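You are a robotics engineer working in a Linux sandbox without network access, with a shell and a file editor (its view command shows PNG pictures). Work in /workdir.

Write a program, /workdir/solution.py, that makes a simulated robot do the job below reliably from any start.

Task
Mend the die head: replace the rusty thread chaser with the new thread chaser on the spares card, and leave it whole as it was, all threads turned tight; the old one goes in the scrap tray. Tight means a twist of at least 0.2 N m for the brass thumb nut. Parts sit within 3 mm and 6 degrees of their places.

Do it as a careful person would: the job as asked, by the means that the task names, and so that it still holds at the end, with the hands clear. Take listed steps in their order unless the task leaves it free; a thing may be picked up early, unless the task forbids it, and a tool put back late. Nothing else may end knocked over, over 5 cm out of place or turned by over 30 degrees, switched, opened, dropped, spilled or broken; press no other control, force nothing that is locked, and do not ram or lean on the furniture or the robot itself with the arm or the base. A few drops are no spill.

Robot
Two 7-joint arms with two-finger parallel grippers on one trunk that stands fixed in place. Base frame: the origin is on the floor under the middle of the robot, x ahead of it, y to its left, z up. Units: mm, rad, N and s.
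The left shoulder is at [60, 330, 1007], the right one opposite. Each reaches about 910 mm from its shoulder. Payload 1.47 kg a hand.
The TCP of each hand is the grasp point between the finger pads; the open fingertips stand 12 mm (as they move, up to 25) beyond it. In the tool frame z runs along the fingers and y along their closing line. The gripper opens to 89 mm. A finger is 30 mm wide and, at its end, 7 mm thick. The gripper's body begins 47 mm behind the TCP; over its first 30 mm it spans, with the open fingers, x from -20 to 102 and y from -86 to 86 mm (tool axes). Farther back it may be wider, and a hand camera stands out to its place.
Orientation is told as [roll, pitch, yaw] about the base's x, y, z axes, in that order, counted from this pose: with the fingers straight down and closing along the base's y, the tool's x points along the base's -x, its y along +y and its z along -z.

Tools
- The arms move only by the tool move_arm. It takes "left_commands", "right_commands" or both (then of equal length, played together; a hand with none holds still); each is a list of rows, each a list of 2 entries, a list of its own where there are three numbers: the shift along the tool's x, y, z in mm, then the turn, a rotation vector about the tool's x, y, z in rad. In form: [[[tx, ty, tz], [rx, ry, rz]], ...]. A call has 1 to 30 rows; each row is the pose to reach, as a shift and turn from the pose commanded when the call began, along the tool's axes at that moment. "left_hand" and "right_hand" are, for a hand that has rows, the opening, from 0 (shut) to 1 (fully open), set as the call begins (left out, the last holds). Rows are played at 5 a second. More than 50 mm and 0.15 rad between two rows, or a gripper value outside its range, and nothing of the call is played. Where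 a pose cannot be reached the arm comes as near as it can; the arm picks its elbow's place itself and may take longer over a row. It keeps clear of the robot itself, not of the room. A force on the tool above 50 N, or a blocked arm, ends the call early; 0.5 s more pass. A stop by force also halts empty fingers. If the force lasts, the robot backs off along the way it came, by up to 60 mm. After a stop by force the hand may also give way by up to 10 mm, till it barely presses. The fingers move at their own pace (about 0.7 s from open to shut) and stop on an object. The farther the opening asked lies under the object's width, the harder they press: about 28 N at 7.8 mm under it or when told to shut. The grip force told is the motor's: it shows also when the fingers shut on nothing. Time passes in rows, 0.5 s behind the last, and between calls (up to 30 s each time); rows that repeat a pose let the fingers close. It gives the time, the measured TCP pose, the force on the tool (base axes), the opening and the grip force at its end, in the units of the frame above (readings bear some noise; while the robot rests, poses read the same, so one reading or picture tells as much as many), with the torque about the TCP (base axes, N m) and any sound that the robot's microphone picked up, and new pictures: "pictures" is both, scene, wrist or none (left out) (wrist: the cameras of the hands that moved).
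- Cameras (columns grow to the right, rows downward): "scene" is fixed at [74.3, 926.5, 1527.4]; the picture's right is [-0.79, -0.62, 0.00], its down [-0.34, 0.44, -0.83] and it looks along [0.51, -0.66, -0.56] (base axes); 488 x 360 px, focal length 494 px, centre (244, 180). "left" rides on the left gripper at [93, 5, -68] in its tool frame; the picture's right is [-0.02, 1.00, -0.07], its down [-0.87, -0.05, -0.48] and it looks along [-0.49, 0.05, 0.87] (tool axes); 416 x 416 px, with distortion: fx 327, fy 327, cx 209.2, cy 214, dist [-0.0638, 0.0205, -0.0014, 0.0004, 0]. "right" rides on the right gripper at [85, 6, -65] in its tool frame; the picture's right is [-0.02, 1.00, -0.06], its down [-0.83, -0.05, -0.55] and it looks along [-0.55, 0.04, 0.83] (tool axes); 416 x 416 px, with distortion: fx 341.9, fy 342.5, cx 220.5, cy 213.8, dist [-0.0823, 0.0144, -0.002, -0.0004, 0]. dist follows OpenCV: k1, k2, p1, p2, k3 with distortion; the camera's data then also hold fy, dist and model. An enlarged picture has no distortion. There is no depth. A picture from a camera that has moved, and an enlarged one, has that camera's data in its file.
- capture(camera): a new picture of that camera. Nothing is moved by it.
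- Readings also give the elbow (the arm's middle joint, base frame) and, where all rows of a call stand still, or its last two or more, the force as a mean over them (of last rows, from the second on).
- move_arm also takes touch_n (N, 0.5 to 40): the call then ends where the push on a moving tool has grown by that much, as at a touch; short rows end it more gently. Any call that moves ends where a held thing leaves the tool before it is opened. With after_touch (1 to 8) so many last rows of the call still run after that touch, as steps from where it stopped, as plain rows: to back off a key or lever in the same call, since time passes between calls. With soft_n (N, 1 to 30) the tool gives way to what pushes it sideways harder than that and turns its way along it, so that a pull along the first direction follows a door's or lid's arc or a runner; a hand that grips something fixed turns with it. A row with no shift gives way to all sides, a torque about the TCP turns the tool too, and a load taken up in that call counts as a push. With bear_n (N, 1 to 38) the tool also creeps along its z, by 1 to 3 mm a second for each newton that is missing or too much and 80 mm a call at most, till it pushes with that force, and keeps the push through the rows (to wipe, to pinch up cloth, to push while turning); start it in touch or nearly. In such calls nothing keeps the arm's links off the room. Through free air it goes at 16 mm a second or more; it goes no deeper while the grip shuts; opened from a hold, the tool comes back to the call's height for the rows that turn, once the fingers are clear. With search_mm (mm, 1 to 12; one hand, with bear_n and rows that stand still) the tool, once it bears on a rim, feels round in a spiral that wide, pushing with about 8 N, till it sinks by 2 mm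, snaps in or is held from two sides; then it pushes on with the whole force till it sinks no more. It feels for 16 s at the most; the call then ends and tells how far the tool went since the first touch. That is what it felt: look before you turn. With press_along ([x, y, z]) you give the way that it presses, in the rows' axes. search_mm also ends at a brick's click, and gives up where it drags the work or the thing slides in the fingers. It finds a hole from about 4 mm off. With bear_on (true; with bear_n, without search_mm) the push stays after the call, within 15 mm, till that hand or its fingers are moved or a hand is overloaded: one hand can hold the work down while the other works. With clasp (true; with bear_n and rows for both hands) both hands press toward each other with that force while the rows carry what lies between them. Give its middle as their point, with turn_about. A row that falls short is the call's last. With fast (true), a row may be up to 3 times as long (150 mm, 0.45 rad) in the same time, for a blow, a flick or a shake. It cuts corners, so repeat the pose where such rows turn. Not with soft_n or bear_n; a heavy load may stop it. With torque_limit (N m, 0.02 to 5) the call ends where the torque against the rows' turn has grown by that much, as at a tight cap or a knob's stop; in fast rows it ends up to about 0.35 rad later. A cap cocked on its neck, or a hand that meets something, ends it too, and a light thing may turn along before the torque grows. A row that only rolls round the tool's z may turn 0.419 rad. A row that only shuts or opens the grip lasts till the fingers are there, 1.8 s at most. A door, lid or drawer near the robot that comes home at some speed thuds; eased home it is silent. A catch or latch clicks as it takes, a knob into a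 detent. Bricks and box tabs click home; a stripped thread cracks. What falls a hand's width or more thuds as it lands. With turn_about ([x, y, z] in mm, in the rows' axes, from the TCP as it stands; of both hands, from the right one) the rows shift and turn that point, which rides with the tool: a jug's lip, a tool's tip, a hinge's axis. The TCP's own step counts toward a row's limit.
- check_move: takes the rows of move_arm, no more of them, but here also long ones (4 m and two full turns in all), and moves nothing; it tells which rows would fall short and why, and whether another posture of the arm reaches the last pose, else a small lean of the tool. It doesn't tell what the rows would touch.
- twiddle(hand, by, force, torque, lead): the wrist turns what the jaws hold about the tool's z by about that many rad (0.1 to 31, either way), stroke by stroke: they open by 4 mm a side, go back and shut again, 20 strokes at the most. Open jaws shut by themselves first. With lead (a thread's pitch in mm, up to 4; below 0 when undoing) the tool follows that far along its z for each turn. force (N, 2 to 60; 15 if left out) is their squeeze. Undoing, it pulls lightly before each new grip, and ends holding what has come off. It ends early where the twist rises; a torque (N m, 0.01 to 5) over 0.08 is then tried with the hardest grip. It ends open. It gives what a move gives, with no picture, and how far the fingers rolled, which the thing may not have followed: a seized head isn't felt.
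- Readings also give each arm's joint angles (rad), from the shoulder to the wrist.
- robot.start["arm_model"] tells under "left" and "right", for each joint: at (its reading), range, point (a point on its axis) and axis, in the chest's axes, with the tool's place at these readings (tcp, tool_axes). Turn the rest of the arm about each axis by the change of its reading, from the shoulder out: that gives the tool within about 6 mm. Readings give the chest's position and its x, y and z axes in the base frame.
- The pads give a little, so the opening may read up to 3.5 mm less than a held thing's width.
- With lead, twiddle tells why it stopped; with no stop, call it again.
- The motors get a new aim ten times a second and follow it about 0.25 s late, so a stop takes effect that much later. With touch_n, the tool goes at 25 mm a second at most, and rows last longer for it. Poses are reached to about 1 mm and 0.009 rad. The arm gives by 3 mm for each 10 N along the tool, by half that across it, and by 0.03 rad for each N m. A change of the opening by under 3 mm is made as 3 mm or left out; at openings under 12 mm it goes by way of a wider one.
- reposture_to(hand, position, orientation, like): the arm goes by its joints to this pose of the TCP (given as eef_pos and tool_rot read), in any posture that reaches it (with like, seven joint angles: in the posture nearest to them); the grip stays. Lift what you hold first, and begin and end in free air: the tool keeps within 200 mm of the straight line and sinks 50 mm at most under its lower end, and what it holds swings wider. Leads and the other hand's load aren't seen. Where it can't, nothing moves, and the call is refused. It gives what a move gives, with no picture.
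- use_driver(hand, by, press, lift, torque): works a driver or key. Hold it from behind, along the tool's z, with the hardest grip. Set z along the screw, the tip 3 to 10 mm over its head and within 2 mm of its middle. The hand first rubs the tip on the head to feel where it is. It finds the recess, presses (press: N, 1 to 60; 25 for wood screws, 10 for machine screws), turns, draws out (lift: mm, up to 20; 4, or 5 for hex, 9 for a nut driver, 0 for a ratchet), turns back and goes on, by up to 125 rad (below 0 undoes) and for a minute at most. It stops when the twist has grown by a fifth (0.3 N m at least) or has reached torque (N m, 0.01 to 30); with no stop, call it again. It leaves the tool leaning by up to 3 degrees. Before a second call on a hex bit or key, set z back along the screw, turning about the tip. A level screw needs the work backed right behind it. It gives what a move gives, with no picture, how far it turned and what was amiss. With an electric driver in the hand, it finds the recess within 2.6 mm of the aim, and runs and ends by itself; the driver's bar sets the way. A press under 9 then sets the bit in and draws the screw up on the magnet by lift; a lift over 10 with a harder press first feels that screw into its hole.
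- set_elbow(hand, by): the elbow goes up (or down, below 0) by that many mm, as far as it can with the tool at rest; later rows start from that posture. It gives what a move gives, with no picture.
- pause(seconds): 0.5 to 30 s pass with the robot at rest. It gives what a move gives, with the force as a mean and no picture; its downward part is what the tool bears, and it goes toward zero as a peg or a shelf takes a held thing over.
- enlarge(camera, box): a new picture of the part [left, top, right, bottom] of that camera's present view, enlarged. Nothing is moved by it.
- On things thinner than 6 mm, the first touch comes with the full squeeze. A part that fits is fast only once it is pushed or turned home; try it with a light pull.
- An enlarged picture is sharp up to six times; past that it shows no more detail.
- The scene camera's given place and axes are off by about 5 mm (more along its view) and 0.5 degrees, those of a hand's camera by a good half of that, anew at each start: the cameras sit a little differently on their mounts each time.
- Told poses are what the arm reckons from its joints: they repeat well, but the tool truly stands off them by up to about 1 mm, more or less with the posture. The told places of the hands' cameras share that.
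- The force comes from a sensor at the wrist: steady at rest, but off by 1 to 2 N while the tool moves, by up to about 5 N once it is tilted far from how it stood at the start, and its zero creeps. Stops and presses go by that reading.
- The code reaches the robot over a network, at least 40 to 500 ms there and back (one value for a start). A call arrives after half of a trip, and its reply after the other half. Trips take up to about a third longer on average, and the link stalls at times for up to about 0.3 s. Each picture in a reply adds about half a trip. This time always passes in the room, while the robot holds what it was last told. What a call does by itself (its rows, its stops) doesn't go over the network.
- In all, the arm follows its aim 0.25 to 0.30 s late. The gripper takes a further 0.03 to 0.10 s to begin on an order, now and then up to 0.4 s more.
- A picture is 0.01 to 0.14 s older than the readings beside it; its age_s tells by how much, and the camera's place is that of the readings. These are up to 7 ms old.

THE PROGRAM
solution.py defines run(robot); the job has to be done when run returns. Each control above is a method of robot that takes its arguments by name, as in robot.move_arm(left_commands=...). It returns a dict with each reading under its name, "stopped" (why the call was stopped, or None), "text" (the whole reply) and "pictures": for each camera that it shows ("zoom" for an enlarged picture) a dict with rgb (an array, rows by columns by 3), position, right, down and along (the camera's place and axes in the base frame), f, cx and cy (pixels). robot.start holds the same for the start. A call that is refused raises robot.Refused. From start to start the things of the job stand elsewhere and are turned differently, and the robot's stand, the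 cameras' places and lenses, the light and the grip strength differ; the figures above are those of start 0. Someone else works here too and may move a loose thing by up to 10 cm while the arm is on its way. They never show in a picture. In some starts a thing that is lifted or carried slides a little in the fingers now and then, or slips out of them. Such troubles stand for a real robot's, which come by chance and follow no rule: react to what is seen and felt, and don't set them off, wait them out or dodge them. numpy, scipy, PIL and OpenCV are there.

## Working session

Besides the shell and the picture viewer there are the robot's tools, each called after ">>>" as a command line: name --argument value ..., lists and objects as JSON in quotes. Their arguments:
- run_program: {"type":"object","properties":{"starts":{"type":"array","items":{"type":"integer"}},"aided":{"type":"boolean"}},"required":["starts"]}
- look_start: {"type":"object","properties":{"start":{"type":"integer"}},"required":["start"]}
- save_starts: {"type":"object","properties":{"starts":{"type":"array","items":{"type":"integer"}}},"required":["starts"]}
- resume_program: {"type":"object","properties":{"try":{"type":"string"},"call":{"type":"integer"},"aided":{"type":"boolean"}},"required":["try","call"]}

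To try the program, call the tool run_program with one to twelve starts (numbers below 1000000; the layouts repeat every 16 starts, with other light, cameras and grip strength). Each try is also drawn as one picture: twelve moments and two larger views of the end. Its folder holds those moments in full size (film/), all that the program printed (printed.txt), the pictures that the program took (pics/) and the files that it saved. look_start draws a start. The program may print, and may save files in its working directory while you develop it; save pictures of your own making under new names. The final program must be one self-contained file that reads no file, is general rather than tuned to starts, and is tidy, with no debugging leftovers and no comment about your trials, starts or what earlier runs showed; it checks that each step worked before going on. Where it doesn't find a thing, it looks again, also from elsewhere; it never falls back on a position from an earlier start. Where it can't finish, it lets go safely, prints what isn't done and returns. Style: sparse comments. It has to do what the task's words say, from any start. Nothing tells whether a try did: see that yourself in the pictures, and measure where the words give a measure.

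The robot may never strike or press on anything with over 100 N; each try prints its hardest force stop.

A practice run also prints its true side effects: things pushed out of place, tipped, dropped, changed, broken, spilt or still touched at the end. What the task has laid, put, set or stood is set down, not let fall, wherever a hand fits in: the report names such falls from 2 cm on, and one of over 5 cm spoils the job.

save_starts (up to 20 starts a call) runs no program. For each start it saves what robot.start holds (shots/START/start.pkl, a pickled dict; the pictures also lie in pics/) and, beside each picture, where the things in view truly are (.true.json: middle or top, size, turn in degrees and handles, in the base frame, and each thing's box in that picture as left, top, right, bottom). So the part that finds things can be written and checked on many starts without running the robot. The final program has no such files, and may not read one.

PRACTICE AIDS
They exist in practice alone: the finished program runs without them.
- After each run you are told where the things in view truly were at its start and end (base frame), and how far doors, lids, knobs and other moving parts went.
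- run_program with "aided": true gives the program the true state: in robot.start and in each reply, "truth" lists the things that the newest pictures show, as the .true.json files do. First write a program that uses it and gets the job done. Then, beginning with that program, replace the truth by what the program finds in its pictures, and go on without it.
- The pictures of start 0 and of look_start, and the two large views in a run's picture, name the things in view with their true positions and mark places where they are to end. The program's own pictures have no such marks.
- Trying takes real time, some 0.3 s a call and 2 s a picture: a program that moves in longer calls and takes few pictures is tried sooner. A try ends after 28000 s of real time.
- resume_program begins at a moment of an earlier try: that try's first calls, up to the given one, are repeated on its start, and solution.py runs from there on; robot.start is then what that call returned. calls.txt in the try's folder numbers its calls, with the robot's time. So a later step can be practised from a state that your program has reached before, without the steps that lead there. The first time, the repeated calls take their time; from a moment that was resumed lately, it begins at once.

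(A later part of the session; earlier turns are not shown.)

```bash
cd /workdir && cat dev/p3_vision.py dev/p4_scene.py
```

```text
# ---------------------------------------------------------------- vision

def sample(image, pixels, outside=None):
    """The image's values at these pixel positions."""
    flat = pixels.reshape(len(pixels), -1, 2).astype(np.float32)
    border = cv2.BORDER_REPLICATE if outside is None else cv2.BORDER_CONSTANT
    values = cv2.remap(image, flat, None, cv2.INTER_LINEAR, borderMode=border, borderValue=outside or 0)
    return values.reshape(pixels.shape[:-1] + image.shape[2:])


class View:
    """An undistorted picture from a hand's camera."""

    def __init__(self, picture, arm, bench):
        self.arm, self.bench, self.told = arm, bench, camera_pose(picture)
        self.tool = self.told @ inverse(arm.bracket)
        self.fingers = Fingers(self.tool, arm.opening)
        self.f, self.centre = picture["f"], np.array([picture["cx"], picture["cy"]]) - 0.5
        self.rgb = np.asarray(picture["rgb"], np.float32)
        self.size = np.array(self.rgb.shape[1::-1])

    @property
    def camera(self):
        axes, (shift, swing) = self.tool[:3, :3], self.arm.mount.reshape(2, 3)
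        return pose(self.told[:3, 3] + axes @ shift, turn(*axes @ swing) @ self.told[:3, :3])

    @property
    def eye(self):
        return self.camera[:3, 3]

    def project(self, points):
        p = apply(inverse(self.camera), points)
        return self.f * p[..., :2] / np.maximum(p[..., 2:], 1.0) + self.centre

    def shows(self, pixels, margin=3):
        return np.all((pixels > margin) & (pixels < self.size - 1 - margin), -1)

    @cached_property
    def clear(self):
        """One where the hand is not in the way."""
        mask = np.ones(self.rgb.shape[:2], np.float32)
        for solid in self.fingers.solids:
            corners = self.project(self.fingers.world(solid.corners))
            cv2.fillConvexPoly(mask, cv2.convexHull(np.rint(corners).astype(np.int32)), 0)
        return cv2.erode(mask, np.ones((7, 7)))

    @cached_property
    def tint(self):
        """Per pixel: redness, blueness and brightness as logarithms relative to the bench top, and the brightness's slope."""
        red, green, blue = np.moveaxis(np.log(cv2.GaussianBlur(self.rgb, (0, 0), 1.2) + 8), -1, 0)
        tint = np.dstack([red - green, blue - green, green, np.hypot(*np.gradient(green))])
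        values, seen = self.read(tint, self.bench)
        values = values[seen & (values[..., 3] < 0.02)]
        if len(values) < 30:
            values = tint[::16, ::16].reshape(-1, 4)
        alike = length(values[:, None, :2] - values[::5, :2]) < 0.04
        tint[..., :3] -= np.median(values[alike[:, alike.sum(0).argmax()], :3], 0)
        return tint

    @cached_property
    def bare(self):
        """Where the picture looks like bare bench top."""
        return (length(self.tint[..., :2]) < 0.1) & (self.tint[..., 2] > -0.9) & (self.tint[..., 3] < 0.025)

    def looks(self, colour):
        red, blue = self.tint[..., 0], self.tint[..., 1]
        return {"blue": blue - red > 0.26, "brass": (blue < -0.14) & (red < 0.27), "red": (red > 0.45) & (red + blue > -0.1),
                "rust": (red > 0.27) & (blue < -0.45), "steel": (abs(red + 0.07) < 0.15) & (abs(blue - 0.1) < 0.17)}[colour]

    def read(self, image, points):
        """The image's values at these points of the room, and which of them are in view."""
        pixels = self.project(points)
        return sample(image, pixels), sample(self.clear, pixels, outside=0) > 0.5

    def measure(self, thing, screens, reach):
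        """Per visible piece of the thing's edges: its place, its normal, the way in mm to the edge seen, that edge's strength."""
        eye = self.eye
        ends = thing.edges(eye)
        middle = ends.mean(1)
        visible = self.shows(self.project(middle))
        for screen in screens:
            visible &= ~screen.hides(middle, eye)
        ends, middle = ends[visible], middle[visible]
        if not len(ends):
            return middle, middle, np.zeros(0), np.zeros(0)
        normal = np.cross(middle - eye, ends[:, 1] - ends[:, 0])
        normal /= length(normal)[:, None]
        pixel = np.median(length(middle - eye)) / self.f
        step = max(pixel / 2, 0.1)
        offsets = step * np.arange(-int(reach / step) - 4, int(reach / step) + 5)
        along = middle[:, None] + np.array([-0.35, 0, 0.35])[:, None] * (ends[:, 1] - ends[:, 0])[:, None]
        points = along[:, :, None] + offsets[:, None] * normal[:, None, None]
        profile = sample(self.rgb, self.project(points)).mean(1)
        slope = length(ndimage.gaussian_filter1d(profile, 1.2, axis=1, order=1, mode="nearest"))
        strength = slope / (slope + 0.025 * (profile.mean(-1) + 30))
        peaks = (slope[:, 1:-1] >= slope[:, :-2]) & (slope[:, 1:-1] > slope[:, 2:])
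        merit = peaks * strength[:, 1:-1] * np.exp(-0.5 * (offsets[1:-1] / reach) ** 2)
        row, best = np.arange(len(slope)), merit.argmax(1) + 1
        before, top, after = slope[row, best - 1], slope[row, best], slope[row, best + 1]
        way = offsets[best] + step * np.clip(0.5 * (after - before) / np.maximum(2 * top - before - after, 1e-6), -1, 1)
        return middle, normal, way, strength[row, best] * peaks.any(1)


def fit(views, spreads, screens=(), reach=3.0, calibrate=False):
    """Moves things onto the edges seen. spreads: per thing the doubt in its x, y, z, three turns and scale.

    With calibrate, the camera's mount is fitted too, and the fingers serve as a known thing."""
    things, arm = list(spreads), views[0].arm
    doubt = np.concatenate([spreads[thing] for thing in things] + [MOUNT_DOUBT * calibrate])
    moved = np.r_[np.zeros(7 * len(things)), arm.mount * calibrate]
    for width in np.geomspace(reach, 0.6, 7):
        rows, ways, weights = [], [], []
        for view in views:
            for index, thing in enumerate(things + [view.fingers] * calibrate):
                hiding = [*things, *screens, view.fingers] if thing in things else []
                middle, normal, way, strength = view.measure(thing, hiding, width)
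                row = np.zeros((len(way), len(doubt)))
                if thing in things:
                    arms = middle - thing.position
                    row[:, 7 * index:7 * index + 7] = np.c_[normal, np.cross(arms, normal), (arms * normal).sum(1)]
                axes = view.tool[:3, :3]
                row[:, -6:] = -np.c_[normal @ axes, np.cross(middle - view.eye, normal) @ axes]
                rows.append(row * doubt), ways.append(way), weights.append(strength ** 2)
        rows, ways, weights = np.concatenate(rows), np.concatenate(ways), np.concatenate(weights)
        step = np.zeros(len(doubt))
        for _ in range(4):
            trusted = rows.T * weights / (1 + (2.5 * (ways - rows @ step) / width) ** 2) ** 2 / 0.3 ** 2
            step = np.linalg.solve(trusted @ rows + np.eye(len(doubt)), trusted @ ways - moved / np.maximum(doubt, 1e-9))
        step *= doubt
        moved += step
        arm.mount = arm.mount + step[-6:]
        for thing, change in zip(things, step[:-6].reshape(-1, 7)):
            thing.pose = pose(thing.position + change[:3], turn(*change[3:6]) @ thing.pose[:3, :3])
            thing.scale *= 1 + change[6]


def support(thing, views, screens=()):
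    """How well the pictures bear out the thing's edges, from 0 to 1."""
    marks = []
    for view in views:
        _, _, way, strength = view.measure(thing, [thing, *screens, view.fingers], 1.0)
        tolerance = max(0.5, length(thing.position - view.eye) / view.f)
        marks += list(np.clip(2.5 * strength - 0.5, 0, 1) * np.exp(-0.5 * (way / tolerance) ** 2))
    return sum(marks) / max(len(marks), 25)


class Grid:
    """A level patch of the room, cut into square cells."""

    def __init__(self, centre, half, cell):
        self.cell, counts = cell, np.ceil(np.broadcast_to(half, 2) / cell)
        self.origin = np.asarray(centre)[:2] - counts * cell
        self.points = self.origin + cell * np.moveaxis(np.indices((2 * counts + 1).astype(int)), 0, -1)

    def at(self, z):
        return np.dstack([self.points, np.full(self.points.shape[:2], z)])

    def index(self, points):
        cells = np.rint((np.asarray(points)[..., :2] - self.origin) / self.cell).astype(int)
        return tuple(np.moveaxis(np.clip(cells, 0, np.array(self.points.shape[:2]) - 1), -1, 0))


def edge_field(views, grid, z):
    """Direction (as a doubled angle) and clarity of the edges that the views show at this height."""
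    field, count = 0, 0
    for view in views:
        pixels = view.project(grid.at(z))
        seen = sample(view.clear, pixels, outside=0) > 0.5
        blur = max(0.5 * grid.cell * view.f / (view.eye[2] - z), 0.5)
        image = sample(cv2.GaussianBlur(view.rgb, (0, 0), blur), pixels)
        gx, gy = np.gradient(image, axis=(0, 1))
        doubled = ((gx + 1j * gy) ** 2).sum(-1)
        field = field + seen * doubled / (abs(doubled) + (0.05 * (image.mean(-1) + 30)) ** 2)
        count = count + seen
    return field / np.maximum(count, min(len(views), 1.5))


def sightings(thing, views, grid, stances, count=1, bonus=0.0):
    """The best places on the grid for the thing's upper edges; stances are poses to be slid about."""
    fields, found = {}, []
    for stance in stances:
        ghost = thing.at(stance)
        ends = ghost.edges(1e4 * UP)
        ends = ends[~ghost.hides(ends.mean(1) + UP, 1e4 * UP, 0.4) & (length((ends[:, 1] - ends[:, 0])[:, :2]) > 0.5)]
        middle, along = ends.mean(1), (ends[:, 1] - ends[:, 0])[:, :2] @ [1, 1j]
        patch, heights = Grid((0, 0), abs(middle[:, :2]).max() + 2, grid.cell), 1.5 * np.rint(middle[:, 2] / 1.5)
        score = bonus
        for z in np.unique(heights):
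            if z not in fields:
                fields[z] = edge_field(views, grid, z)
            kernel = np.zeros(patch.points.shape[:2], complex)
            np.add.at(kernel, patch.index(middle[heights == z]), -(along ** 2 / abs(along))[heights == z] / abs(along).sum())
            for part in (np.real, np.imag):
                score = score + cv2.filter2D(part(fields[z]).astype(np.float32), -1, part(kernel).astype(np.float32))
        peaks = np.argwhere((score == ndimage.maximum_filter(score, 9)) & (score > score.max() - 0.3))
        found += [(score[i, j], shifted(stance, [*grid.points[i, j], 0])) for i, j in peaks]
    best = []
    for _, place in sorted(found, key=lambda item: -item[0]):
        if len(best) < count and all(length(place[:2, 3] - other[:2, 3]) > 15 for other in best):
            best.append(place)
    return best


def blend(views, images, points):
    """The mean of the views' images at these points; zero where none shows them."""
    values, seen = zip(*[view.read(np.float32(image), points) for view, image in zip(views, images)])
    return np.sum(np.multiply(values, seen), 0) / np.maximum(np.sum(seen, 0), 1)


def disc_mean(values, grid, radius, hole=0.0):
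    distance = length(Grid((0, 0), radius, grid.cell).points)
    kernel = np.float32((distance <= radius) & (distance >= hole))
    return cv2.filter2D(np.float32(values), -1, kernel / kernel.sum())


def colour_map(views, colour, grid, z):
    return blend(views, [view.looks(colour) for view in views], grid.at(z))


# ---------------------------------------------------------------- the bench and what is on it

def doubt(xy, z, yaw=0.0, tilt=0.0, scale=0.0):
    return np.array([xy, xy, z, tilt, tilt, yaw, scale])


def frame_points(low, high, step):
    """Points along the twelve edges of a box."""
    corners = np.array(list(product(*zip(low, high))), float)
    lines = [(a, b) for a, b in product(corners, corners) if np.sum(a != b) == 1 and np.sum(b - a) > 0]
    return np.unique(pieces(lines, step).reshape(-1, 3), axis=0)


FINGER_POINTS = np.r_[frame_points((-14, 0, -40), (14, 7, -1), 5), frame_points((-7, 7, -45), (7, 14, -10), 6)]
PALM_POINTS = np.r_[frame_points((-20, -80, -80), (20, 80, -45), 20), frame_points((0, -35, -100), (115, 35, -45), 20),
                    frame_points((-65, -50, -250), (50, 50, -100), 40)]


def hand_points(opening):
    finger = FINGER_POINTS + [0, opening / 2, tip_reach(opening)]
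    return np.r_[finger, finger * [1, -1, 1], PALM_POINTS]


class Scene:
    """What is known of the bench and of the things on it."""

    def __init__(self):
        self.body, self.cover, self.nuts = make_body(), make_cover(), [make_nut(), make_nut()]
        self.chasers = [make_chaser("thread chaser", "steel") for _ in range(4)]
        self.spare = make_chaser("new thread chaser", "steel")
        self.parts = [self.cover, *self.nuts, *self.chasers, self.spare]
        self.mounted = self.parts[:-1]
        self.tray = self.leaflet = self.grid = self.bare = None

    @property
    def ground(self):
        return USUAL_BENCH_HEIGHT if self.body.pose is None else self.body.position[2]

    def bench_points(self):
        y = 0 if self.body.pose is None else self.body.position[1]
        return Grid((640, y), (85, 250), 6).at(self.ground)

    def others(self, *left_out):
        things = [self.body, *self.parts, self.tray, self.leaflet]
        return [thing for thing in things if thing and thing.pose is not None and thing not in left_out]

    def twins(self, part):
        return [other for other in self.parts if other.solids is part.solids]

    def on_body(self, angle, radius, height):
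        return self.body.pose @ upright(0, 0, 0, angle) @ pose(self.body.scale * np.array([radius, 0, height]))

    def seat(self, part):
        if part is self.cover:
            return self.on_body(0, 0, COVER_SEAT)
        if part in self.nuts:
            return self.on_body(np.pi * self.nuts.index(part), STUD_OFFSET, NUT_SEAT)
        return self.on_body(np.pi / 4 + np.pi / 2 * self.chasers.index(part), POCKET_OFFSET, POCKET_FLOOR)

    def closed_head(self):
        """The whole die head as one thing."""
        places = [(self.body, 0, 0), (self.cover, 0, COVER_SEAT)] + [(self.nuts[0], x, NUT_SEAT) for x in (-STUD_OFFSET, STUD_OFFSET)]
        solids = [Prism(solid.outline + [x, 0], solid.low + z, solid.high + z) for thing, x, z in places for solid in thing.solids]
        return Thing("die head", solids, [mark + [x, 0, z] for thing, x, z in places for mark in thing.marks], self.body.pose)

    def set_head(self, head):
        self.body.pose = head.pose
        for thing in [self.body, *self.parts]:
            thing.scale = head.scale
        for part in self.mounted:
            part.pose = self.seat(part)

    def move_head(self, place):
        for part in self.mounted:
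            part.pose = place @ inverse(self.body.pose) @ part.pose
        self.body.pose = place

    def clearance(self, T, opening, *left_out):
        points = apply(T, hand_points(opening))
        gaps = [points[:, 2].min() - self.ground]
        for thing in self.others(*left_out):
            near = points if thing is self.leaflet else points[length(points - thing.position) < 100]
            gaps += [thing.gap(near).min()] if len(near) else []
        return min(gaps)

    def map_bench(self, views):
        self.grid = Grid((700, self.body.position[1]), (250, 420), 2)
        bare = blend(views, [view.bare for view in views], self.grid.at(self.ground)) > 0.6
        patches, _ = ndimage.label(ndimage.binary_opening(bare, iterations=2))
        near = patches[np.all(abs(self.grid.points - self.body.position[:2]) < [55, 150], -1)]
        self.bare = (patches > 0) & (np.bincount(near, minlength=patches.max() + 1)[patches] > 150)

    def find_leaflet(self):
        """The longest straight border of the bare bench behind the die head is the leaflet's foot."""
        along, best = np.arange(-400, 400, 2.0), (40, None)
        for angle, distance in product(np.radians(np.arange(-25, 25.1, 0.7)), np.arange(56, 300, 2.0)):
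            foot = upright(*self.body.position, angle) @ pose((distance, 0, 0))
            before, behind = (self.bare[self.grid.index(foot[:3, 3] + x * foot[:3, 0] + np.outer(along, foot[:3, 1]))] for x in (-3, 4))
            if np.sum(before & ~behind) > best[0]:
                best = np.sum(before & ~behind), (foot, before, behind)
        if best[1]:
            foot, before, behind = best[1]
            runs, _ = ndimage.label(ndimage.binary_closing(~behind, iterations=4))
            span = along[runs == np.bincount(runs[before & (runs > 0)]).argmax()]
            board = Prism(rectangle(-4, 200, span[0] - 4, span[-1] + 4), -20, 320)
            self.leaflet = Thing("leaflet", [board], place=foot @ pose(rotation=turn(y=0.35)))

    def find_tray(self, views):
        red = colour_map(views, "red", self.grid, self.ground + 18) > 0.4
        patches, count = ndimage.label(ndimage.binary_closing(red, iterations=3))
        if not count:
            return False
        cells = self.grid.points[patches == np.bincount(patches[patches > 0]).argmax()]
        centre, (x, y), angle = cv2.minAreaRect(np.float32(cells))
        if min(x, y) < 65:
            return False
        self.tray = Thing("scrap tray", [Prism(rectangle(-x / 2, x / 2, -y / 2, y / 2), 0, 26)],
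                          place=upright(*centre, self.ground, np.radians(angle)))
        return True

    def room(self, *left_out):
        """For each cell of the map, how far the nearest thing or edge is."""
        room = ndimage.distance_transform_edt(np.pad(self.bare, 1))[1:-1, 1:-1] * self.grid.cell
        for part in self.parts:
            if part.pose is not None and part not in left_out:
                kept = 38 if part is self.spare else part.radius + 5
                room = np.minimum(room, length(self.grid.points - part.position[:2]) - kept)
        return np.minimum(room, self.tray.gap(self.grid.at(self.ground + 10))) if self.tray else room

    def free_spots(self, part, near):
        """Places on the bare bench for the part, the best first."""
        room, points = self.room(part), self.grid.points
        if part is not self.cover and self.cover in self.mounted:
            for spot in islice(self.free_spots(self.cover, near), 1):
                room = np.minimum(room, length(points - spot) - COVER_RADIUS - 8)
        merit = np.minimum(room, part.radius + 20) - 0.06 * length(points - near[:2]) - 0.1 * np.maximum(points[..., 0] - 620, 0)
        merit[(room < part.radius * part.scale - 3) | (length(points - self.body.position[:2]) > 320)] = -np.inf
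        for _ in range(8):
            if np.isfinite(merit.max()):
                spot = points[np.unravel_index(merit.argmax(), merit.shape)]
                merit[length(points - spot) < 35] = -np.inf
                yield spot
```

```bash
cd /workdir && cat dev/p5_hands.py
```

```text
# ---------------------------------------------------------------- moving and looking

class Mover:
    """Brings one arm at a time over the bench, and finds things with its camera."""

    def __init__(self, robot):
        self.robot, self.scene = robot, Scene()
        self.arms = [Arm(robot, "left"), Arm(robot, "right")]
        self.held = None

    def above(self, T):
        return shifted(T, UP * max(self.scene.ground + TRAVEL_HEIGHT - T[2, 3], 0))

    def strain(self, arm, T, opening, *touched):
        """How awkward it is to work at this pose; infinite if it cannot be done."""
        spare = min(arm.spare_reach(T), arm.spare_reach(self.above(T)))
        if spare < 0:
            return np.inf
        gap = self.scene.clearance(T, opening, self.held, *touched)
        if gap < 0.5:
            return np.inf
        tilt, yaw = arm.split(T)
        return 4 * length(tilt) + 0.25 * abs(arm.sign * yaw - 0.4) + 1.5 * np.exp(-spare / 40) + np.exp(-gap / 4) + 0.3 * (arm is not self.arm)

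    def move(self, path, opening=None, **options):
        stop = self.arm.follow(path, opening, **options)
        if stop:
            raise Trouble(f"the {self.arm.side} arm was stopped on its way: {stop}")
        if length(self.arm.pose[:3, 3] - path[-1][:3, 3]) > 6:
            raise Trouble(f"the {self.arm.side} arm fell short")

    def travel(self, arm, T, opening=None):
        """Up, then across to T, by a detour toward the robot if the straight way is not free."""
        if arm is not self.arm:
            self.retire()
            self.arm = arm
        start = self.above(arm.aim)
        rise = arm.line(arm.aim, start, 20) + [start] if start[2, 3] > arm.aim[2, 3] + 1 else []
        for back in (0, 50, 100, 160):
            corners = [start, *(shifted(P, [-back, 0, 0.3 * back]) for P in (start, T) if back), T]
            path = [P for a, b in zip(corners, corners[1:]) for P in arm.line(a, b, 30 if self.held else 45)]
            if all(self.scene.clearance(P, FULL_OPENING, self.held) > 0 and arm.spare_reach(P, rolled=False) > -3 for P in path[:-1]):
                break
        self.move(rise + path + [T], None if rise else opening)
        if rise and opening is not None and abs(arm.opening - opening) > 2:
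            arm.grip(opening)

    def retire(self):
        if length(self.arm.aim[:3, 3] - self.arm.rest[:3, 3]) > 10:
            self.travel(self.arm, self.arm.rest)
            self.arm.raise_elbow()

    def look(self, at=None, half=0.0):
        """A picture of the whole view, or of what lies within `half` mm of a point."""
        arm, lens = self.arm, self.arm.lens
        size = np.array(lens["rgb"].shape[1::-1])
        box = np.r_[0, 0, size]
        if at is not None:
            p = apply(inverse(arm.pose @ arm.bracket), at)
            reach = min(lens["f"] * half / p[2], size.min() / 2)
            centre = np.clip(lens["f"] * p[:2] / p[2] + [lens["cx"], lens["cy"]], reach, size - reach)
            box = np.r_[centre - reach, centre + reach]
        picture = self.robot.enlarge(camera=arm.side, box=[int(round(value)) for value in box])["pictures"]["zoom"]
        return View(picture, arm, self.scene.bench_points())

    def face(self, at, back, swing=0.4, arms=None, opening=None):
        """Aims a camera at a point that lies `back` mm beyond the TCP, with the wrist swung outward by about `swing`."""
        options = []
        for arm, extra, lean in product([self.arm] if self.held else arms or self.arms, (0, 0.4, -0.4, -0.8), np.arange(0, 0.8, 0.1)):
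            bearing = np.arctan2(*(at - arm.shoulder)[1::-1])
            axes = turn(lean * np.sin(bearing), -lean * np.cos(bearing)) @ hand_axes(bearing + arm.sign * (swing + extra))
            T = pose(at - axes @ [88 - 0.5 * (back + 67), 0, back], axes)
            options.append((self.strain(arm, T, FULL_OPENING) + abs(extra), arm, T))
        strain, arm, T = min(options, key=lambda option: option[0])
        if not np.isfinite(strain):
            raise Trouble("no camera can be brought there")
        self.travel(arm, T, opening)

    def sweep(self, places, openings=(80, 14, 50)):
        """Pictures from high over the bench's front edge, at these values of y."""
        views = []
        for arm in sorted(self.arms, key=lambda arm: arm is not self.arm):
            for y, opening in zip(sorted(places, key=lambda y: -arm.sign * y)[:len(places) // 2], openings):
                self.travel(arm, pose((570 if arm.sign * y > -20 else 520, y, 995), hand_axes(0.0)), opening)
                views.append(self.look())
        return views

    def calibrate(self, views):
        for arm, reach in product(self.arms, (8, 2)):
            fit([view for view in views if view.arm is arm], {}, reach=reach, calibrate=True)

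    def find_head(self):
        scene, grid = self.scene, Grid((680, 0), (200, 380), 2)
        for places in ((-170, -50, 50, 170), (-330, -220, -110, 110, 220, 330)):
            views = self.sweep(places)
            self.calibrate(views)
            blue = disc_mean(colour_map(views, "blue", grid, scene.ground + 55), grid, 44)
            stances = [upright(0, 0, scene.ground + COVER_SEAT + rise) for rise in np.arange(-36, 37, 3)]
            heads = []
            for place in sightings(scene.cover, views, grid, stances, 3, 0.4 * blue):
                head = scene.closed_head()
                stances = [upright(0, 0, place[2, 3] - COVER_SEAT, yaw) for yaw in np.arange(0, np.pi, 0.07)]
                head.pose, = sightings(head, views, Grid(place[:2, 3], 95, 2), stances)
                for reach in (6, 3):
                    fit(views, {head: doubt(8, 12, 0.1, scale=0.04)}, reach=reach)
                heads.append((support(head, views), head))
            proof, head = max(heads, key=lambda item: item[0])
            if proof > 0.45:
                scene.set_head(head)
                return
        raise Trouble("the die head was not found")

    def survey(self):
        """Maps the bench round the die head."""
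        views = self.sweep(np.clip(self.scene.body.position[1], -140, 140) + np.array([-270, -160, -55, 55, 160, 270]))
        self.scene.map_bench(views)
        self.scene.find_leaflet()
        self.scene.find_tray(views)
        return views

    def measure_head(self):
        """Close pictures from three sides give the head's scale, the bench's height and the nuts' heights."""
        scene, views = self.scene, []
        for swing, opening in ((0.0, 80), (1.1, 55), (2.2, 30)):
            self.face(scene.body.world([0, 0, 50]), 90, swing, views and [self.arm], opening)
            views.append(self.look())
        head = scene.closed_head()
        for reach in (5, 1.5):
            fit(views, {head: doubt(4, 5, 0.05, scale=0.03)}, reach=reach, calibrate=True)
        if support(head, views) < 0.45:
            raise Trouble("the die head does not look as expected")
        scene.set_head(head)
        fit(views, {scene.cover: doubt(1, 0.2), **dict.fromkeys(scene.nuts, doubt(0.5, 2))}, [scene.body], reach=2)

    def track_head(self, views, pocket=None):
        scene = self.scene
        body = scene.body.at(scene.body.pose)
        if pocket is not None:
            rim = apply(pocket, body.scale * loop(rectangle(-15.05, 15.05, -6.2, 6.2), BODY_TOP - POCKET_FLOOR))
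            body.marks = body.marks + [body.local(rim)] * 3
        screens = scene.others(scene.body, scene.leaflet)
        for reach in (4, 1.2):
            fit(views, {body: doubt(3, 0.7, 0.05)}, screens, reach)
        if support(body, views, screens) < 0.35:
            raise Lost("the die head is not where it was")
        scene.move_head(body.pose)

    def recognise(self, part, views):
        """Finds the part in close pictures, near where it is believed to stand."""
        scene, believed = self.scene, part.pose
        screens = scene.others(part, scene.tray, scene.leaflet)
        guesses = [believed]
        if part not in scene.mounted:
            stances = self.stances(part, 0.06)
            guesses = [upright(*believed[:2, 3], min((P[2, 3] for P in stances), key=lambda z: abs(z - believed[2, 3])), heading(believed))]
            guesses += sightings(part, views, Grid(part.position, part.radius + 35, 0.8), stances, 2)
        if part.symmetry == 1:
            guesses = [guess @ upright(x * part.scale, 0, 0, yaw) for guess in guesses for x, yaw in ((0, 0), (0, np.pi), (-5, np.pi), (-5, 0))]
        twins = [part.at(guess) for guess in guesses]
        for twin in twins:
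            fit(views, {twin: doubt(3, 0.4, 0.08 * np.isfinite(part.symmetry))}, screens, reach=2.5)
        proofs = [support(twin, views, screens) for twin in twins]
        if max(proofs) < 0.55:
            return False
        part.pose = twins[np.argmax(proofs) if max(proofs) > proofs[0] + 0.02 else 0].pose
        if part.symmetry == 2 and abs(wrap(heading(part.pose) - heading(believed))) > np.pi / 2:
            part.pose = part.pose @ upright(0, 0, 0, np.pi)
        return True

    def stances(self, part, step):
        """The ways in which the part may stand on the bench or on the card."""
        yaws = np.arange(0, np.pi, step) if np.isfinite(part.symmetry) else [0]
        return [upright(0, 0, self.scene.ground + rise, yaw) for rise in (0, 6) for yaw in yaws]

    def search(self, part, views=None):
        """Looks all over the bench for a loose part, then closely at the likeliest places."""
        scene = self.scene
        for swings in ((0.2, 1.4), (0.8, 2.0)):
            views = views or self.survey()
            grid = Grid((690, scene.body.position[1]), (200, 390), 1.2)
            if part.colour == "steel":
                bare = scene.bare[scene.grid.index(grid.points)]
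                bonus = 0.4 * (disc_mean(bare, grid, 48, 34) - disc_mean(bare, grid, 10))
            else:
                bonus = 0.4 * disc_mean(colour_map(views, part.colour, grid, scene.ground + part.height), grid, part.width / 2)
            taken = np.any([thing.gap(scene.grid.at(scene.ground + 3)) < 4 for thing in scene.others(part, *scene.mounted)], 0)
            bonus -= taken[scene.grid.index(grid.points)]
            for place in sightings(part, views, grid, self.stances(part, 0.13), 4, bonus):
                part.pose, close = place, []
                for swing in swings:
                    self.face(part.middle, 125, swing, close and [self.arm], 70)
                    close.append(self.look(part.middle, part.radius + 25))
                if self.recognise(part, close):
                    return
            views = None
        part.pose = None
        raise Trouble(f"the {part.name} was not found")


# ---------------------------------------------------------------- handling

class Handler(Mover):
    """Picks parts up and sets them down."""

    def __init__(self, robot):
        super().__init__(robot)
        self.in_hand = None

    @staticmethod
    def grasp(part, yaw, lean):
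        """The tool's pose in the part's frame."""
        axes = hand_axes(yaw, lean)
        corner = np.array([11 * np.sign(lean), 0, tip_reach(part.width * part.scale) - 4])
        ahead = corner[0] * max(1 - abs(lean) / 0.7, 0)
        return pose(turn(z=yaw) @ [-ahead, 0, part.nip * part.scale + 4] - axes @ corner, axes)

    def grasps(self, part):
        """The ways to grip the part where it stands, as (strain, arm, grasp), the easiest first."""
        options = []
        for arm, yaw, lean in product(self.arms, np.arange(0, 6.28, np.pi if part.symmetry == 1 else np.pi / 6), LEANS):
            grasp = self.grasp(part, yaw, lean)
            options.append((self.strain(arm, part.pose @ grasp, part.opening, *self.scene.twins(part)), arm, grasp))
        return sorted((option for option in options if np.isfinite(option[0])), key=lambda option: option[0])

    def plan(self, part, goals, *touched):
        """The arm and grasp that take the part to one of the goals with the least strain, or None."""
        least, best = np.inf, None
        for strain, arm, grasp in self.grasps(part):
            if strain + 0.5 > least:
                break
            strain += min((self.strain(arm, goal @ grasp, part.opening, *self.scene.twins(part), *touched) for goal in goals), default=np.inf)
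            if strain < least:
                least, best = strain, (arm, grasp)
        return best

    def reach_for(self, part, arm, grasp):
        """Brings the open fingers round the part, looking twice on the way down."""
        self.travel(arm, self.above(part.pose @ grasp), part.opening + 12)
        views = [self.look(part.middle, part.radius + 30)]
        if not self.recognise(part, views):
            raise Lost(f"the {part.name} is not where it was")
        if self.scene.clearance(part.pose @ grasp, part.opening, part) < -1 or arm.spare_reach(part.pose @ grasp) < -4:
            raise Trouble(f"the {part.name} needs another grasp")
        gap = (part.height - part.nip) * part.scale + 8
        over, near = self.above(part.pose @ grasp), shifted(part.pose @ grasp, gap * UP)
        self.move(arm.line(arm.aim, over) + arm.line(over, near, 15) + [near], part.opening)
        views.append(self.look(part.middle, part.radius + 15))
        if not self.recognise(part, views) or support(part, views[1:], self.scene.others(self.scene.tray)) < 0.45:
            raise Lost(f"the {part.name} has been moved")
        stop = arm.settle(shifted(part.pose @ grasp, gap * UP), 1.0) or arm.settle(part.pose @ grasp, 0.8)
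        if stop:
            raise Trouble(f"the fingers met something beside the {part.name}")
        return views

    def shut_on(self, part):
        self.arm.grip(0)
        if abs(self.arm.opening - part.width * part.scale) > 3.5:
            self.arm.grip(part.opening)
            raise Lost(f"the fingers missed the {part.name}")

    def take(self, part):
        """Notes how the gripped part sits in the hand; the jaws have centred it, and squared it if it has flats."""
        view = self.look(part.middle, part.radius + 12)
        fit([view], {part: doubt(1.5, 0.1, 0.04 * np.isfinite(part.symmetry))}, self.scene.others(part, self.scene.tray), reach=2)
        in_hand = inverse(view.tool) @ part.pose
        if part.symmetry == 1:
            in_hand = in_hand @ upright(0, 0, 0, -np.arctan(in_hand[1, 0] / in_hand[1, 1]))
        in_hand[1, 3] -= apply(in_hand, [0, 0, part.nip + 4])[1]
        self.held, self.in_hand = part, in_hand
        if part in self.scene.mounted:
            self.scene.mounted.remove(part)

    def pick(self, part, arm, grasp):
        self.reach_for(part, arm, grasp)
        self.shut_on(part)
        self.take(part)
        self.move(arm.line(arm.aim, shifted(arm.aim, 18 * UP), 4), touch_n=25)

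    def check_hold(self, view=None):
        """Makes sure that the part is still in the hand and, with a picture, that it has not slid."""
        part = self.held
        part.pose = (view.tool if view else self.arm.pose) @ self.in_hand
        if self.arm.opening < part.width * part.scale - 4:
            raise Lost(f"the {part.name} slipped out of the fingers")
        if view:
            twin = part.at(part.pose)
            fit([view], {twin: doubt(2, 2, 0.02, 0.05)}, reach=3.5)
            corners = np.concatenate([solid.corners for solid in part.solids])
            slide = length(view.project(twin.world(corners)) - view.project(part.world(corners))).mean() * length(part.middle - view.eye) / view.f
            if slide > 0.8 or support(twin, [view]) < 0.4:
                self.in_hand = inverse(view.tool) @ twin.pose
                raise Trouble(f"the {part.name} slid in the fingers")

    def carry(self, goals, *touched):
        """Takes the held part to above the easiest of the goals; gives the tool's pose at that goal."""
        tools = [goal @ inverse(self.in_hand) for goal in goals]
        strains = [self.strain(self.arm, shifted(T, 2 * UP), self.held.opening - 2, *touched) + 0.2 * length(rotvec((inverse(self.arm.aim) @ T)[:3, :3]))
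                   for T in tools]
        if len(goals) > 1 and not np.isfinite(min(strains)):
            return None
        T = tools[np.argmin(strains)]
        self.travel(self.arm, self.above(T))
        self.check_hold()
        return T

    def let_go(self):
        part, arm = self.held, self.arm
        part.pose = arm.pose @ self.in_hand
        part.pose = upright(*part.position, heading(part.pose))
        arm.grip(part.opening)
        self.held = None
        self.move(arm.line(arm.aim, shifted(arm.aim, 16 * UP), 5), touch_n=15)

    def set_down(self, T, tolerance=3.0):
        """Lowers the held part to T and lets go if it comes to rest at that height."""
        arm, near = self.arm, shifted(T, 32 * UP)
        self.move(arm.line(arm.aim, near, 20))
        touched = arm.touch_down(32)
        self.check_hold()
        if not touched or abs(arm.pose[2, 3] - T[2, 3]) > tolerance:
            return False
        self.let_go()
        return True

    def parking(self, part, spot):
        yaws = heading(self.scene.seat(part)) + np.array([0, 0.3, -0.3]) if part is self.scene.cover else np.arange(0, 6.28, np.pi / 6)
        return [upright(*spot, self.scene.ground, yaw) for yaw in yaws]

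    def park(self, suits=None):
        """Stands the held part on a free spot of the bench."""
        scene, part = self.scene, self.held
        near = np.array([600, 0]) if suits else scene.body.position
        for tries, spot in enumerate(scene.free_spots(part, near)):
            goals = [goal for goal in self.parking(part, spot) if not suits or suits(goal)]
            T = self.carry(goals * 2) if goals else None
            if T is not None and self.set_down(T, 3 + 2 * tries):
                return
        raise Trouble(f"there is no place to put the {part.name} down")

    def offer(self, part, rim):
        """Lines the held part up over its seat, its foot just above the height `rim`; gives the way down to the seat."""
        scene, arm = self.scene, self.arm
        self.carry([scene.seat(part)])
        views, depth = [], rim * part.scale - (scene.seat(part)[2, 3] - scene.ground)
        for gap in (14, 4):
            views.append(self.look())
            if gap == 4:
                self.check_hold()
                self.check_hold(self.look(part.middle, part.radius + 12))
            self.track_head(views, scene.seat(part) if part in scene.chasers else None)
            T = shifted(scene.seat(part) @ inverse(self.in_hand), (depth + gap) * UP)
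            self.move(arm.line(arm.aim, T, 12) + [T])
        if arm.settle(T):
            raise Trouble(f"the {part.name} met something above its seat")
        return depth + gap
```

```bash
cd /workdir && cat dev/p6_job.py dev/debug.py dev/build.sh dev/lib.py dev/show.py dev/ed.py
```

```text
# ---------------------------------------------------------------- the job

class Repair(Handler):

    def attempt(self, step, part):
        """Runs a step until it works; after a mishap the part is put down or found again."""
        for left in range(5, -1, -1):
            try:
                if self.held:
                    self.park()
                if part.pose is None:
                    self.search(part)
                return step(part)
            except Trouble as trouble:
                if not left:
                    raise
                print(f"trying again: {trouble}")
                self.recover(part, trouble)

    def recover(self, part, trouble):
        arm = self.arm
        arm.play(STILL * 3)
        if self.held and arm.opening < 4:
            self.held = part.pose = None
        elif not self.held and isinstance(trouble, Lost) and part not in self.scene.mounted:
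            part.pose = None
        if not self.held:
            arm.grip(max(part.opening, arm.opening))
        arm.aim = arm.pose
        arm.go(self.above(arm.aim), 15)
        if not self.held:
            self.retire()

    def plan_strokes(self, nut):
        """The arm, its lean and the widest range of yaw through which it can turn the nut on its stud."""
        seat, best = upright(*self.scene.seat(nut)[:3, 3]), (-np.inf,)
        for arm, lean in product([self.arm] if self.held else self.arms, (0, 0.1, 0.2, 0.3)):
            yaws = arm.sign * np.arange(-1.0, 3.2, 0.1)
            strains = np.array([self.strain(arm, seat @ self.grasp(nut, yaw, lean), nut.opening, nut) for yaw in yaws])
            runs, count = ndimage.label(np.isfinite(strains))
            for run in range(1, count + 1):
                chosen = np.flatnonzero(runs == run)[:29]
                merit = 2 * np.log(len(chosen)) - strains[chosen].mean()
                if len(chosen) > 6 and merit > best[0]:
                    best = merit, arm, lean, *sorted(yaws[chosen[[0, -1]]])
        if len(best) == 1:
            raise Trouble("neither hand can turn the thumb nut")
        return best[1:]

    def rolls(self, nut, by, lead=0.0, step=0.4):
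        """The tool's path for a turn about the nut's axis that rises by `lead` mm a turn."""
        start, axis = self.arm.aim, nut.position
        upright_tool = length(start[:2, 2]) < 0.03
        angles = np.linspace(0, by, int(np.ceil(abs(by) / min(step, 0.4 if upright_tool else 0.14))) + 1)
        if upright_tool:
            path = [start @ pose(rotation=turn(z=-angle)) for angle in angles]
        else:
            path = [upright(*axis, angle) @ shifted(start, -axis) for angle in angles]
        return [shifted(T, UP * lead * angle / (2 * np.pi)) for T, angle in zip(path, angles)]

    def is_free(self, nut):
        """Pulls lightly at the gripped nut, and goes back."""
        arm, start = self.arm, self.arm.aim
        height = arm.pose[2, 3]
        arm.shift(3 * UP, 1.5)
        free = arm.pose[2, 3] - height > 2.0
        arm.go(start, 1.5)
        return free

    def regrip(self, nut, yaw, lean):
        """Lets go of the nut and comes round to this yaw; the side force that ends shows where the nut's axis is."""
        arm = self.arm
        force = arm.reading("force")
        arm.grip(nut.opening)
        force = (force - arm.reading("force")) * [1, 1, 0]
        nut.pose = shifted(nut.pose, np.clip(0.06 * force, -0.6, 0.6))
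        T = nut.pose @ self.grasp(nut, yaw, lean)
        self.move(self.rolls(nut, yaw - arm.split(arm.aim)[1]) + [T, T])
        self.shut_on(nut)

    def unscrew(self, nut):
        arm, lean, first, last = self.plan_strokes(nut)
        nut.pose = upright(*nut.position)
        self.reach_for(nut, arm, self.grasp(nut, first, lean))
        self.shut_on(nut)
        for _ in range(int(12 * 2 * np.pi / (last - first))):
            self.move(self.rolls(nut, last - first, PITCH))
            nut.pose = shifted(nut.pose, UP * PITCH * (last - first) / (2 * np.pi))
            if self.scene.body.local(nut.position)[2] > STUD_TOP - 3.5 and self.is_free(nut):
                start = arm.aim
                if not arm.shift(8 * UP, 2, touch_n=8):
                    nut.pose = shifted(nut.pose, 8 * UP)
                    return self.take(nut)
                arm.go(start, 2)
            self.regrip(nut, first, lean)
        raise Trouble("the thumb nut does not come off")

    def remove_nut(self, nut):
        if nut in self.scene.mounted:
            self.unscrew(nut)
            self.park()

    def fetch(self, part, goals, *touched):
        """Picks the part up so that it can go to a goal, standing it down in between if no single grasp will do."""
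        plan = self.plan(part, goals, *touched)
        if not plan:
            grasps = self.grasps(part)
            if not grasps:
                raise Trouble(f"neither hand can grip the {part.name}")
            self.pick(part, *grasps[0][1:])
            self.park(lambda place: self.plan(part.at(place), goals, *touched))
            plan = self.plan(part, goals, *touched)
        if not plan:
            raise Trouble(f"no grasp takes the {part.name} to its place")
        self.pick(part, *plan)

    def remove_cover(self, cover):
        if cover in self.scene.mounted:
            spots = islice(self.scene.free_spots(cover, self.scene.body.position), 2)
            self.fetch(cover, [goal for spot in spots for goal in self.parking(cover, spot)])
            self.park()

    def find_rusty(self, body):
        scene, views = self.scene, []
        for swing in (0.2, 1.4):
            self.face(body.world([0, 0, 45]), 90, swing, views and [self.arm], 70)
            views.append(self.look())
        self.track_head(views)
        fit(views, dict.fromkeys(scene.chasers, doubt(0.5, 0.2, 0.02)), [body], reach=1.5)
        warmth = []
        for chaser in scene.chasers:
            top = chaser.world(Grid((0, 0), (10, 3), 1).at(CHASER_HEIGHT))
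            warmth.append(np.median(blend(views, [view.tint[..., 0] - view.tint[..., 1] for view in views], top)))
        if max(warmth) < sorted(warmth)[-2] + 0.2:
            raise Trouble("none of the thread chasers looks rusty")
        rusty = scene.chasers[np.argmax(warmth)]
        rusty.name, rusty.colour = "rusty thread chaser", "rust"
        return rusty

    def scrap(self, rusty):
        scene = self.scene

        def goals():
            return [upright(*scene.tray.position[:2], scene.ground + 4, yaw) for yaw in np.arange(0, 6.28, np.pi / 6)]

        if not scene.tray:
            self.survey()
        if not scene.tray:
            raise Trouble("the scrap tray was not found")
        self.fetch(rusty, goals(), scene.tray)
        self.face(scene.tray.position, 190)
        if not scene.find_tray([self.look()]):
            scene.tray = None
            raise Trouble("the scrap tray is not where it was")
        T = self.carry(goals(), scene.tray)
        if T is None or not self.set_down(T, 8):
            raise Trouble("the rusty thread chaser did not reach the tray's floor")

    def insert(self, part, rim):
        """Lowers the held part into or onto its seat."""
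        arm = self.arm
        for _ in range(3):
            depth = self.offer(part, rim)
            bottom = arm.aim[2, 3] - depth
            arm.follow([shifted(arm.aim, -way * UP) for way in np.arange(1, depth + 4)], touch_n=4)
            if arm.pose[2, 3] > bottom + 2:
                arm.play(STILL * 5, bear_n=8, search_mm=2.5)
            self.check_hold()
            if arm.pose[2, 3] < bottom + 2:
                self.let_go()
                self.scene.mounted.append(part)
                part.pose = self.scene.seat(part)
                return
        raise Trouble(f"the {part.name} does not go home")

    def fit_spare(self, spare):
        if spare not in self.scene.mounted:
            self.fetch(spare, [self.scene.seat(spare)])
            self.insert(spare, BODY_TOP)

    def fit_cover(self, cover):
        if cover not in self.scene.mounted:
            self.fetch(cover, [self.scene.seat(cover)])
            self.insert(cover, STUD_TOP)

    def fit_nut(self, nut):
        scene = self.scene
        self.remove_nut(nut)
        arm, lean, last, first = self.plan_strokes(nut)
        nut.pose = upright(*nut.position)
        grasps = [self.grasp(nut, yaw, lean) for yaw in np.arange(0, 6.28, np.pi / 6)]
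        self.pick(nut, arm, min(grasps, key=lambda grasp: self.strain(arm, nut.pose @ grasp, nut.opening, nut)))
        self.in_hand = self.in_hand @ upright(0, 0, 0, heading(scene.seat(nut) @ inverse(self.in_hand) @ pose(rotation=FINGERS_DOWN)) - first)
        self.offer(nut, STUD_TOP)
        if not arm.touch_down(4):
            raise Trouble("the thumb nut missed its stud")
        self.check_hold()
        nut.pose = upright(*scene.seat(nut)[:2, 3], nut.position[2])
        arm.shift(-1.5 * UP)
        self.held = None
        scene.mounted.append(nut)
        self.run_down(nut, lean, first, last)
        self.tighten(nut, lean, first, last)

    def run_down(self, nut, lean, first, last):
        arm, lowest, caught = self.arm, self.scene.seat(nut)[2, 3], False
        for stroke in range(int(11 * 2 * np.pi / (first - last))):
            lead = PITCH * (nut.position[2] > lowest + 0.3)
            if arm.follow(self.rolls(nut, last - first, lead), torque_limit=0.15):
                return
            nut.pose = shifted(nut.pose, UP * lead * (last - first) / (2 * np.pi))
            caught = caught or not self.is_free(nut)
            if not caught and stroke * (first - last) > 12:
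                break
            self.regrip(nut, first, lean)
        raise Trouble("the thumb nut does not run down its thread")

    def tighten(self, nut, lean, first, last):
        """Turns the seated nut on in small steps until the twist is well over what is asked."""
        arm, twist = self.arm, 0.0
        for _ in range(3):
            self.regrip(nut, first, lean)
            zero, twists = arm.reading("moment")[2], []
            for _ in range(min(int((first - last) / 0.08), 16)):
                self.move(self.rolls(nut, -0.08, step=0.04))
                twists.append(arm.reading("moment")[2] - zero)
                if twists[-1] > 1.6 * TIGHT:
                    break
            twist = max(twists)
            if twist > 1.2 * TIGHT:
                break
        arm.grip(nut.opening)
        self.move(arm.line(arm.aim, shifted(arm.aim, 16 * UP), 5), touch_n=15)
        if twist < 1.2 * TIGHT:
            raise Trouble("the thumb nut does not come tight")

    def mend(self):
        scene = self.scene
        for arm in self.arms:
            arm.raise_elbow()
        self.find_head()
        views = self.survey()
        self.calibrate(views)
        self.measure_head()
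        self.search(scene.spare, views)
        for nut in scene.nuts:
            self.attempt(self.remove_nut, nut)
        self.attempt(self.remove_cover, scene.cover)
        rusty = self.attempt(self.find_rusty, scene.body)
        self.attempt(self.scrap, rusty)
        scene.chasers[scene.chasers.index(rusty)] = scene.spare
        self.attempt(self.fit_spare, scene.spare)
        self.attempt(self.fit_cover, scene.cover)
        for nut in scene.nuts:
            self.attempt(self.fit_nut, nut)


def run(robot):
    repair = Repair(robot)
    try:
        repair.mend()
        print("done")
    except (Trouble, robot.Refused) as trouble:
        print(f"not done: {trouble}")
    repair.retire()


# ================= development logging =================
import pickle as _pk, time as _t, traceback as _tb
_log = open("log.txt", "w"); _depth = [0]; _views = []; _job = [None]
np.set_printoptions(precision=2, suppress=True, linewidth=220)
def _say(*a): print("  " * _depth[0], *a, file=_log, flush=True)
def _s(x):
    if isinstance(x, Thing): return x.name + ("" if x.pose is None else f"@{_s(x.pose)}")
    if isinstance(x, Arm): return x.side
    if isinstance(x, View): return f"v{x.n}"
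    if isinstance(x, np.ndarray) and x.shape == (4, 4):
        return f"[{x[0,3]:.1f} {x[1,3]:.1f} {x[2,3]:.1f} y{np.degrees(heading(x if x[2,2]>0 else -x)):.1f} t{np.degrees(np.arccos(min(abs(x[2,2]),1))):.1f}]"
    if isinstance(x, (list, tuple)): return "(" + ",".join(_s(i) for i in x[:5]) + ")" if len(x) < 7 else f"({len(x)})"
    if isinstance(x, dict): return _s(list(x))
    if isinstance(x, (float, np.floating)): return f"{x:.2f}"
    return "" if callable(x) else str(x)[:60]
def _wrap(cls, name):
    f = getattr(cls, name)
    def g(self, *a, **k):
        _say(">", name, *map(_s, a)); _depth[0] += 1; t0 = _t.process_time()
        try: r = f(self, *a, **k)
        except Exception as e:
            _say("!!", name, repr(e)[:200]); raise
        finally: _depth[0] -= 1
        if r is not None or _t.process_time() - t0 > 2: _say("<", name, _s(r), f"cpu {_t.process_time()-t0:.1f}")
        return r
    setattr(cls, name, g)
for _c in (Mover, Handler, Repair):
    for _n, _f in list(vars(_c).items()):
        if type(_f).__name__ == "function" and _n not in "__init__ above strain move look stances grasps parking rolls travel check_hold shut_on regrip".split(): _wrap(_c, _n)
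_play = Arm.play
def _p(self, rows, opening=None, **o):
    r = _play(self, rows, opening, **o)
    _say(f"{self.reply['time_s']:.0f}", self.side[0], len(rows), _s(self.pose), "e", (self.pose - self.aim)[:3, 3].round(1), "F", self.reading("force"), "M", self.reading("moment")[2], "w", self.opening, o or "", (r or "")[:150], "SHORT" * ("out of reach" in self.reply["text"]),
         *[f"{k}={str(v)[:80]}" for k, v in self.reply.items() if "sound" in k or "hear" in k])
    if "out of reach" in self.reply["text"] or "search_mm" in o: _say([l for l in self.reply["text"].split("\n") if not l.startswith(("left_", "right_", "chest", "time"))], self.reading("joint angles"))
    return r
Arm.play = _p
_look = Mover.look
def _l(self, *a, **k):
    v = _look(self, *a, **k); v.n = len(_views); _job[0] = self
    sc = self.scene
    _views.append(dict(rgb=cv2.imencode(".png", v.rgb.astype(np.uint8))[1], told=v.told, f=v.f, centre=v.centre, side=v.arm.side, bracket=v.arm.bracket, mount=v.arm.mount, w=v.arm.opening, bench=v.bench[0, 0],
                       poses=[t.pose for t in [sc.body] + sc.parts], scale=sc.body.scale, held=sc.parts.index(self.held) if self.held else None, in_hand=getattr(self, "in_hand", None)))
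    _say("look", v.n); return v
Mover.look = _l
_support = support
def support(thing, views, screens=()):
    r = _support(thing, views, screens); _say("support", _s(thing), f"s{thing.scale:.3f}", _s(views), f"{r:.2f}"); return r
_run = run
def run(robot):
    try: _run(robot)
    except Exception: print(_tb.format_exc()[-1500:])
    _pk.dump(_views, open("views.pkl", "wb"))
    j = _job[0]
    if j and j.scene.bare is not None: cv2.imwrite("bare.png", j.scene.bare[::-1, ::-1].astype(np.uint8) * 255)
    _say("cpu", _t.process_time())
#!/bin/bash
cd /workdir; cat dev/p[0-9]_*.py > solution.py; [ "$1" = final ] || cat dev/debug.py >> solution.py; python3 -m py_compile solution.py && wc -l solution.py
import sys,glob,os
sys.path.insert(0,'/workdir/dev')
for f in sorted(glob.glob('/workdir/dev/p[0-9]_*.py')):
    exec(compile(open(f).read(),f,'exec'))
from data import load
from mont import mont
np.set_printoptions(precision=2,suppress=True,linewidth=200)
class FakeArm:
    def __init__(s,side): s.side=side; s.mount=np.zeros(6)
def views_of(d):
    arms={s:FakeArm(s) for s in('left','right')}
    out=[]
    for n,a in arms.items():
        st=d['start']; T=pose(st[n+'_eef_pos'],Rotation.from_euler('xyz',st[n+'_tool_rot']).as_matrix()@FINGERS_DOWN)
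        a.bracket=inverse(T)@camera_pose(st['pictures'][n])
    for s in d['shots']:
        a=arms[s['side']]; a.pose=s['T']; a.opening=s['w']
        v=View(s['pic'],a,Grid((640,truth(d,'die head body')[0]['centre'][1]),(85,250),6).at(740)); v.tag=s['tag']; v.w=s['w']; v.T=s['T']; out.append(v)
    return arms,out
def draw(v,things,screens=None,z=2,box=None,gamma=0.6):
    im=(255*(v.rgb/255.)**gamma).astype(np.uint8)[:,:,::-1]
    im=cv2.resize(im,None,fx=z,fy=z,interpolation=cv2.INTER_CUBIC)
    for t in things:
        sc=[] if t is v.fingers else [*[x for x in things if x is not v.fingers],v.fingers] if screens is None else screens
        m,n,w,s=v.measure(t,sc,0.8)
        for p,ww,ss in zip(v.project(m),w,s):
            c=(0,255,0) if abs(ww)<0.35 and ss>0.3 else (0,0,255)
            cv2.circle(im,tuple(int(x) for x in np.round(((p+0.5)*z-0.5)*16)),12,c,-1,cv2.LINE_AA,4)
    if box is not None: im=im[box[1]*z:box[3]*z,box[0]*z:box[2]*z]
    return im

def truth(d,name,low=False):
    ts=[t for t in d['things'] if t['name']==name]
    if low: ts=sorted(ts,key=lambda t:t['foot_top_z'][0])[:1]
    return ts
def tpose(t): return upright(t['centre'][0],t['centre'][1],t['foot_top_z'][0],np.radians(t['yaw']))

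import pickle
def ready(k):
    M=pickle.load(open('/workdir/dev/mounts.pkl','rb'))
    d=load(k); arms,V=views_of(d)
    for n,a in arms.items():
        a.mount=M[k][n]
    return d,arms,V,M[k]['s']/1.003
_cache={}
def recorded(run,n):
    if run not in _cache: _cache.clear(); _cache[run]=pickle.load(open(f'/workdir/runs/{run}/views.pkl','rb'))
    r=_cache[run][n]; a=FakeArm(r['side']); a.bracket,a.mount,a.opening=r['bracket'],r['mount'],r['w']
    T=r['told']; p=dict(rgb=cv2.imdecode(r['rgb'],1),position=T[:3,3],right=T[:3,0],down=T[:3,1],along=T[:3,2],f=r['f'],cx=r['centre'][0]+.5,cy=r['centre'][1]+.5)
    sc=Scene()
    for t,P in zip([sc.body]+sc.parts,r['poses']): t.pose=P; t.scale=r['scale']
    v=View(p,a,sc.bench_points()); v.scene=sc; v.held=None if r['held'] is None else sc.parts[r['held']]; v.in_hand=r['in_hand']; v.n=n
    if v.held: v.held.pose=v.tool@v.in_hand
    return v
from lib import *
# show.py cols zoom run:n,n,n ...   (suffix r = raw)
ims=[]
for a in sys.argv[3:]:
    run,ns=a.split(':')
    for n in ns.split(','):
        v=recorded(run,int(n.rstrip('r'))); im=draw(v,[] if n.endswith('r') else v.scene.others()+[v.fingers],z=2,gamma=0.75)
        cv2.putText(im,f'{run}:{n}',(5,28),0,1,(0,255,255),2); ims.append(im)
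mont(ims,'/workdir/pics/m.png',int(sys.argv[1]),float(sys.argv[2])/2)
def sub(f,a,b,n=1):
    p='/workdir/dev/'+f; s=open(p).read(); assert s.count(a)>=1,(f,a); assert n!=1 or s.count(a)==1,(f,a,s.count(a)); open(p,'w').write(s.replace(a,b))
def between(f,a,b,new):
    p='/workdir/dev/'+f; s=open(p).read(); i=s.index(a); j=s.index(b,i+1) if b else len(s); open(p,'w').write(s[:i]+new+s[j:])
```

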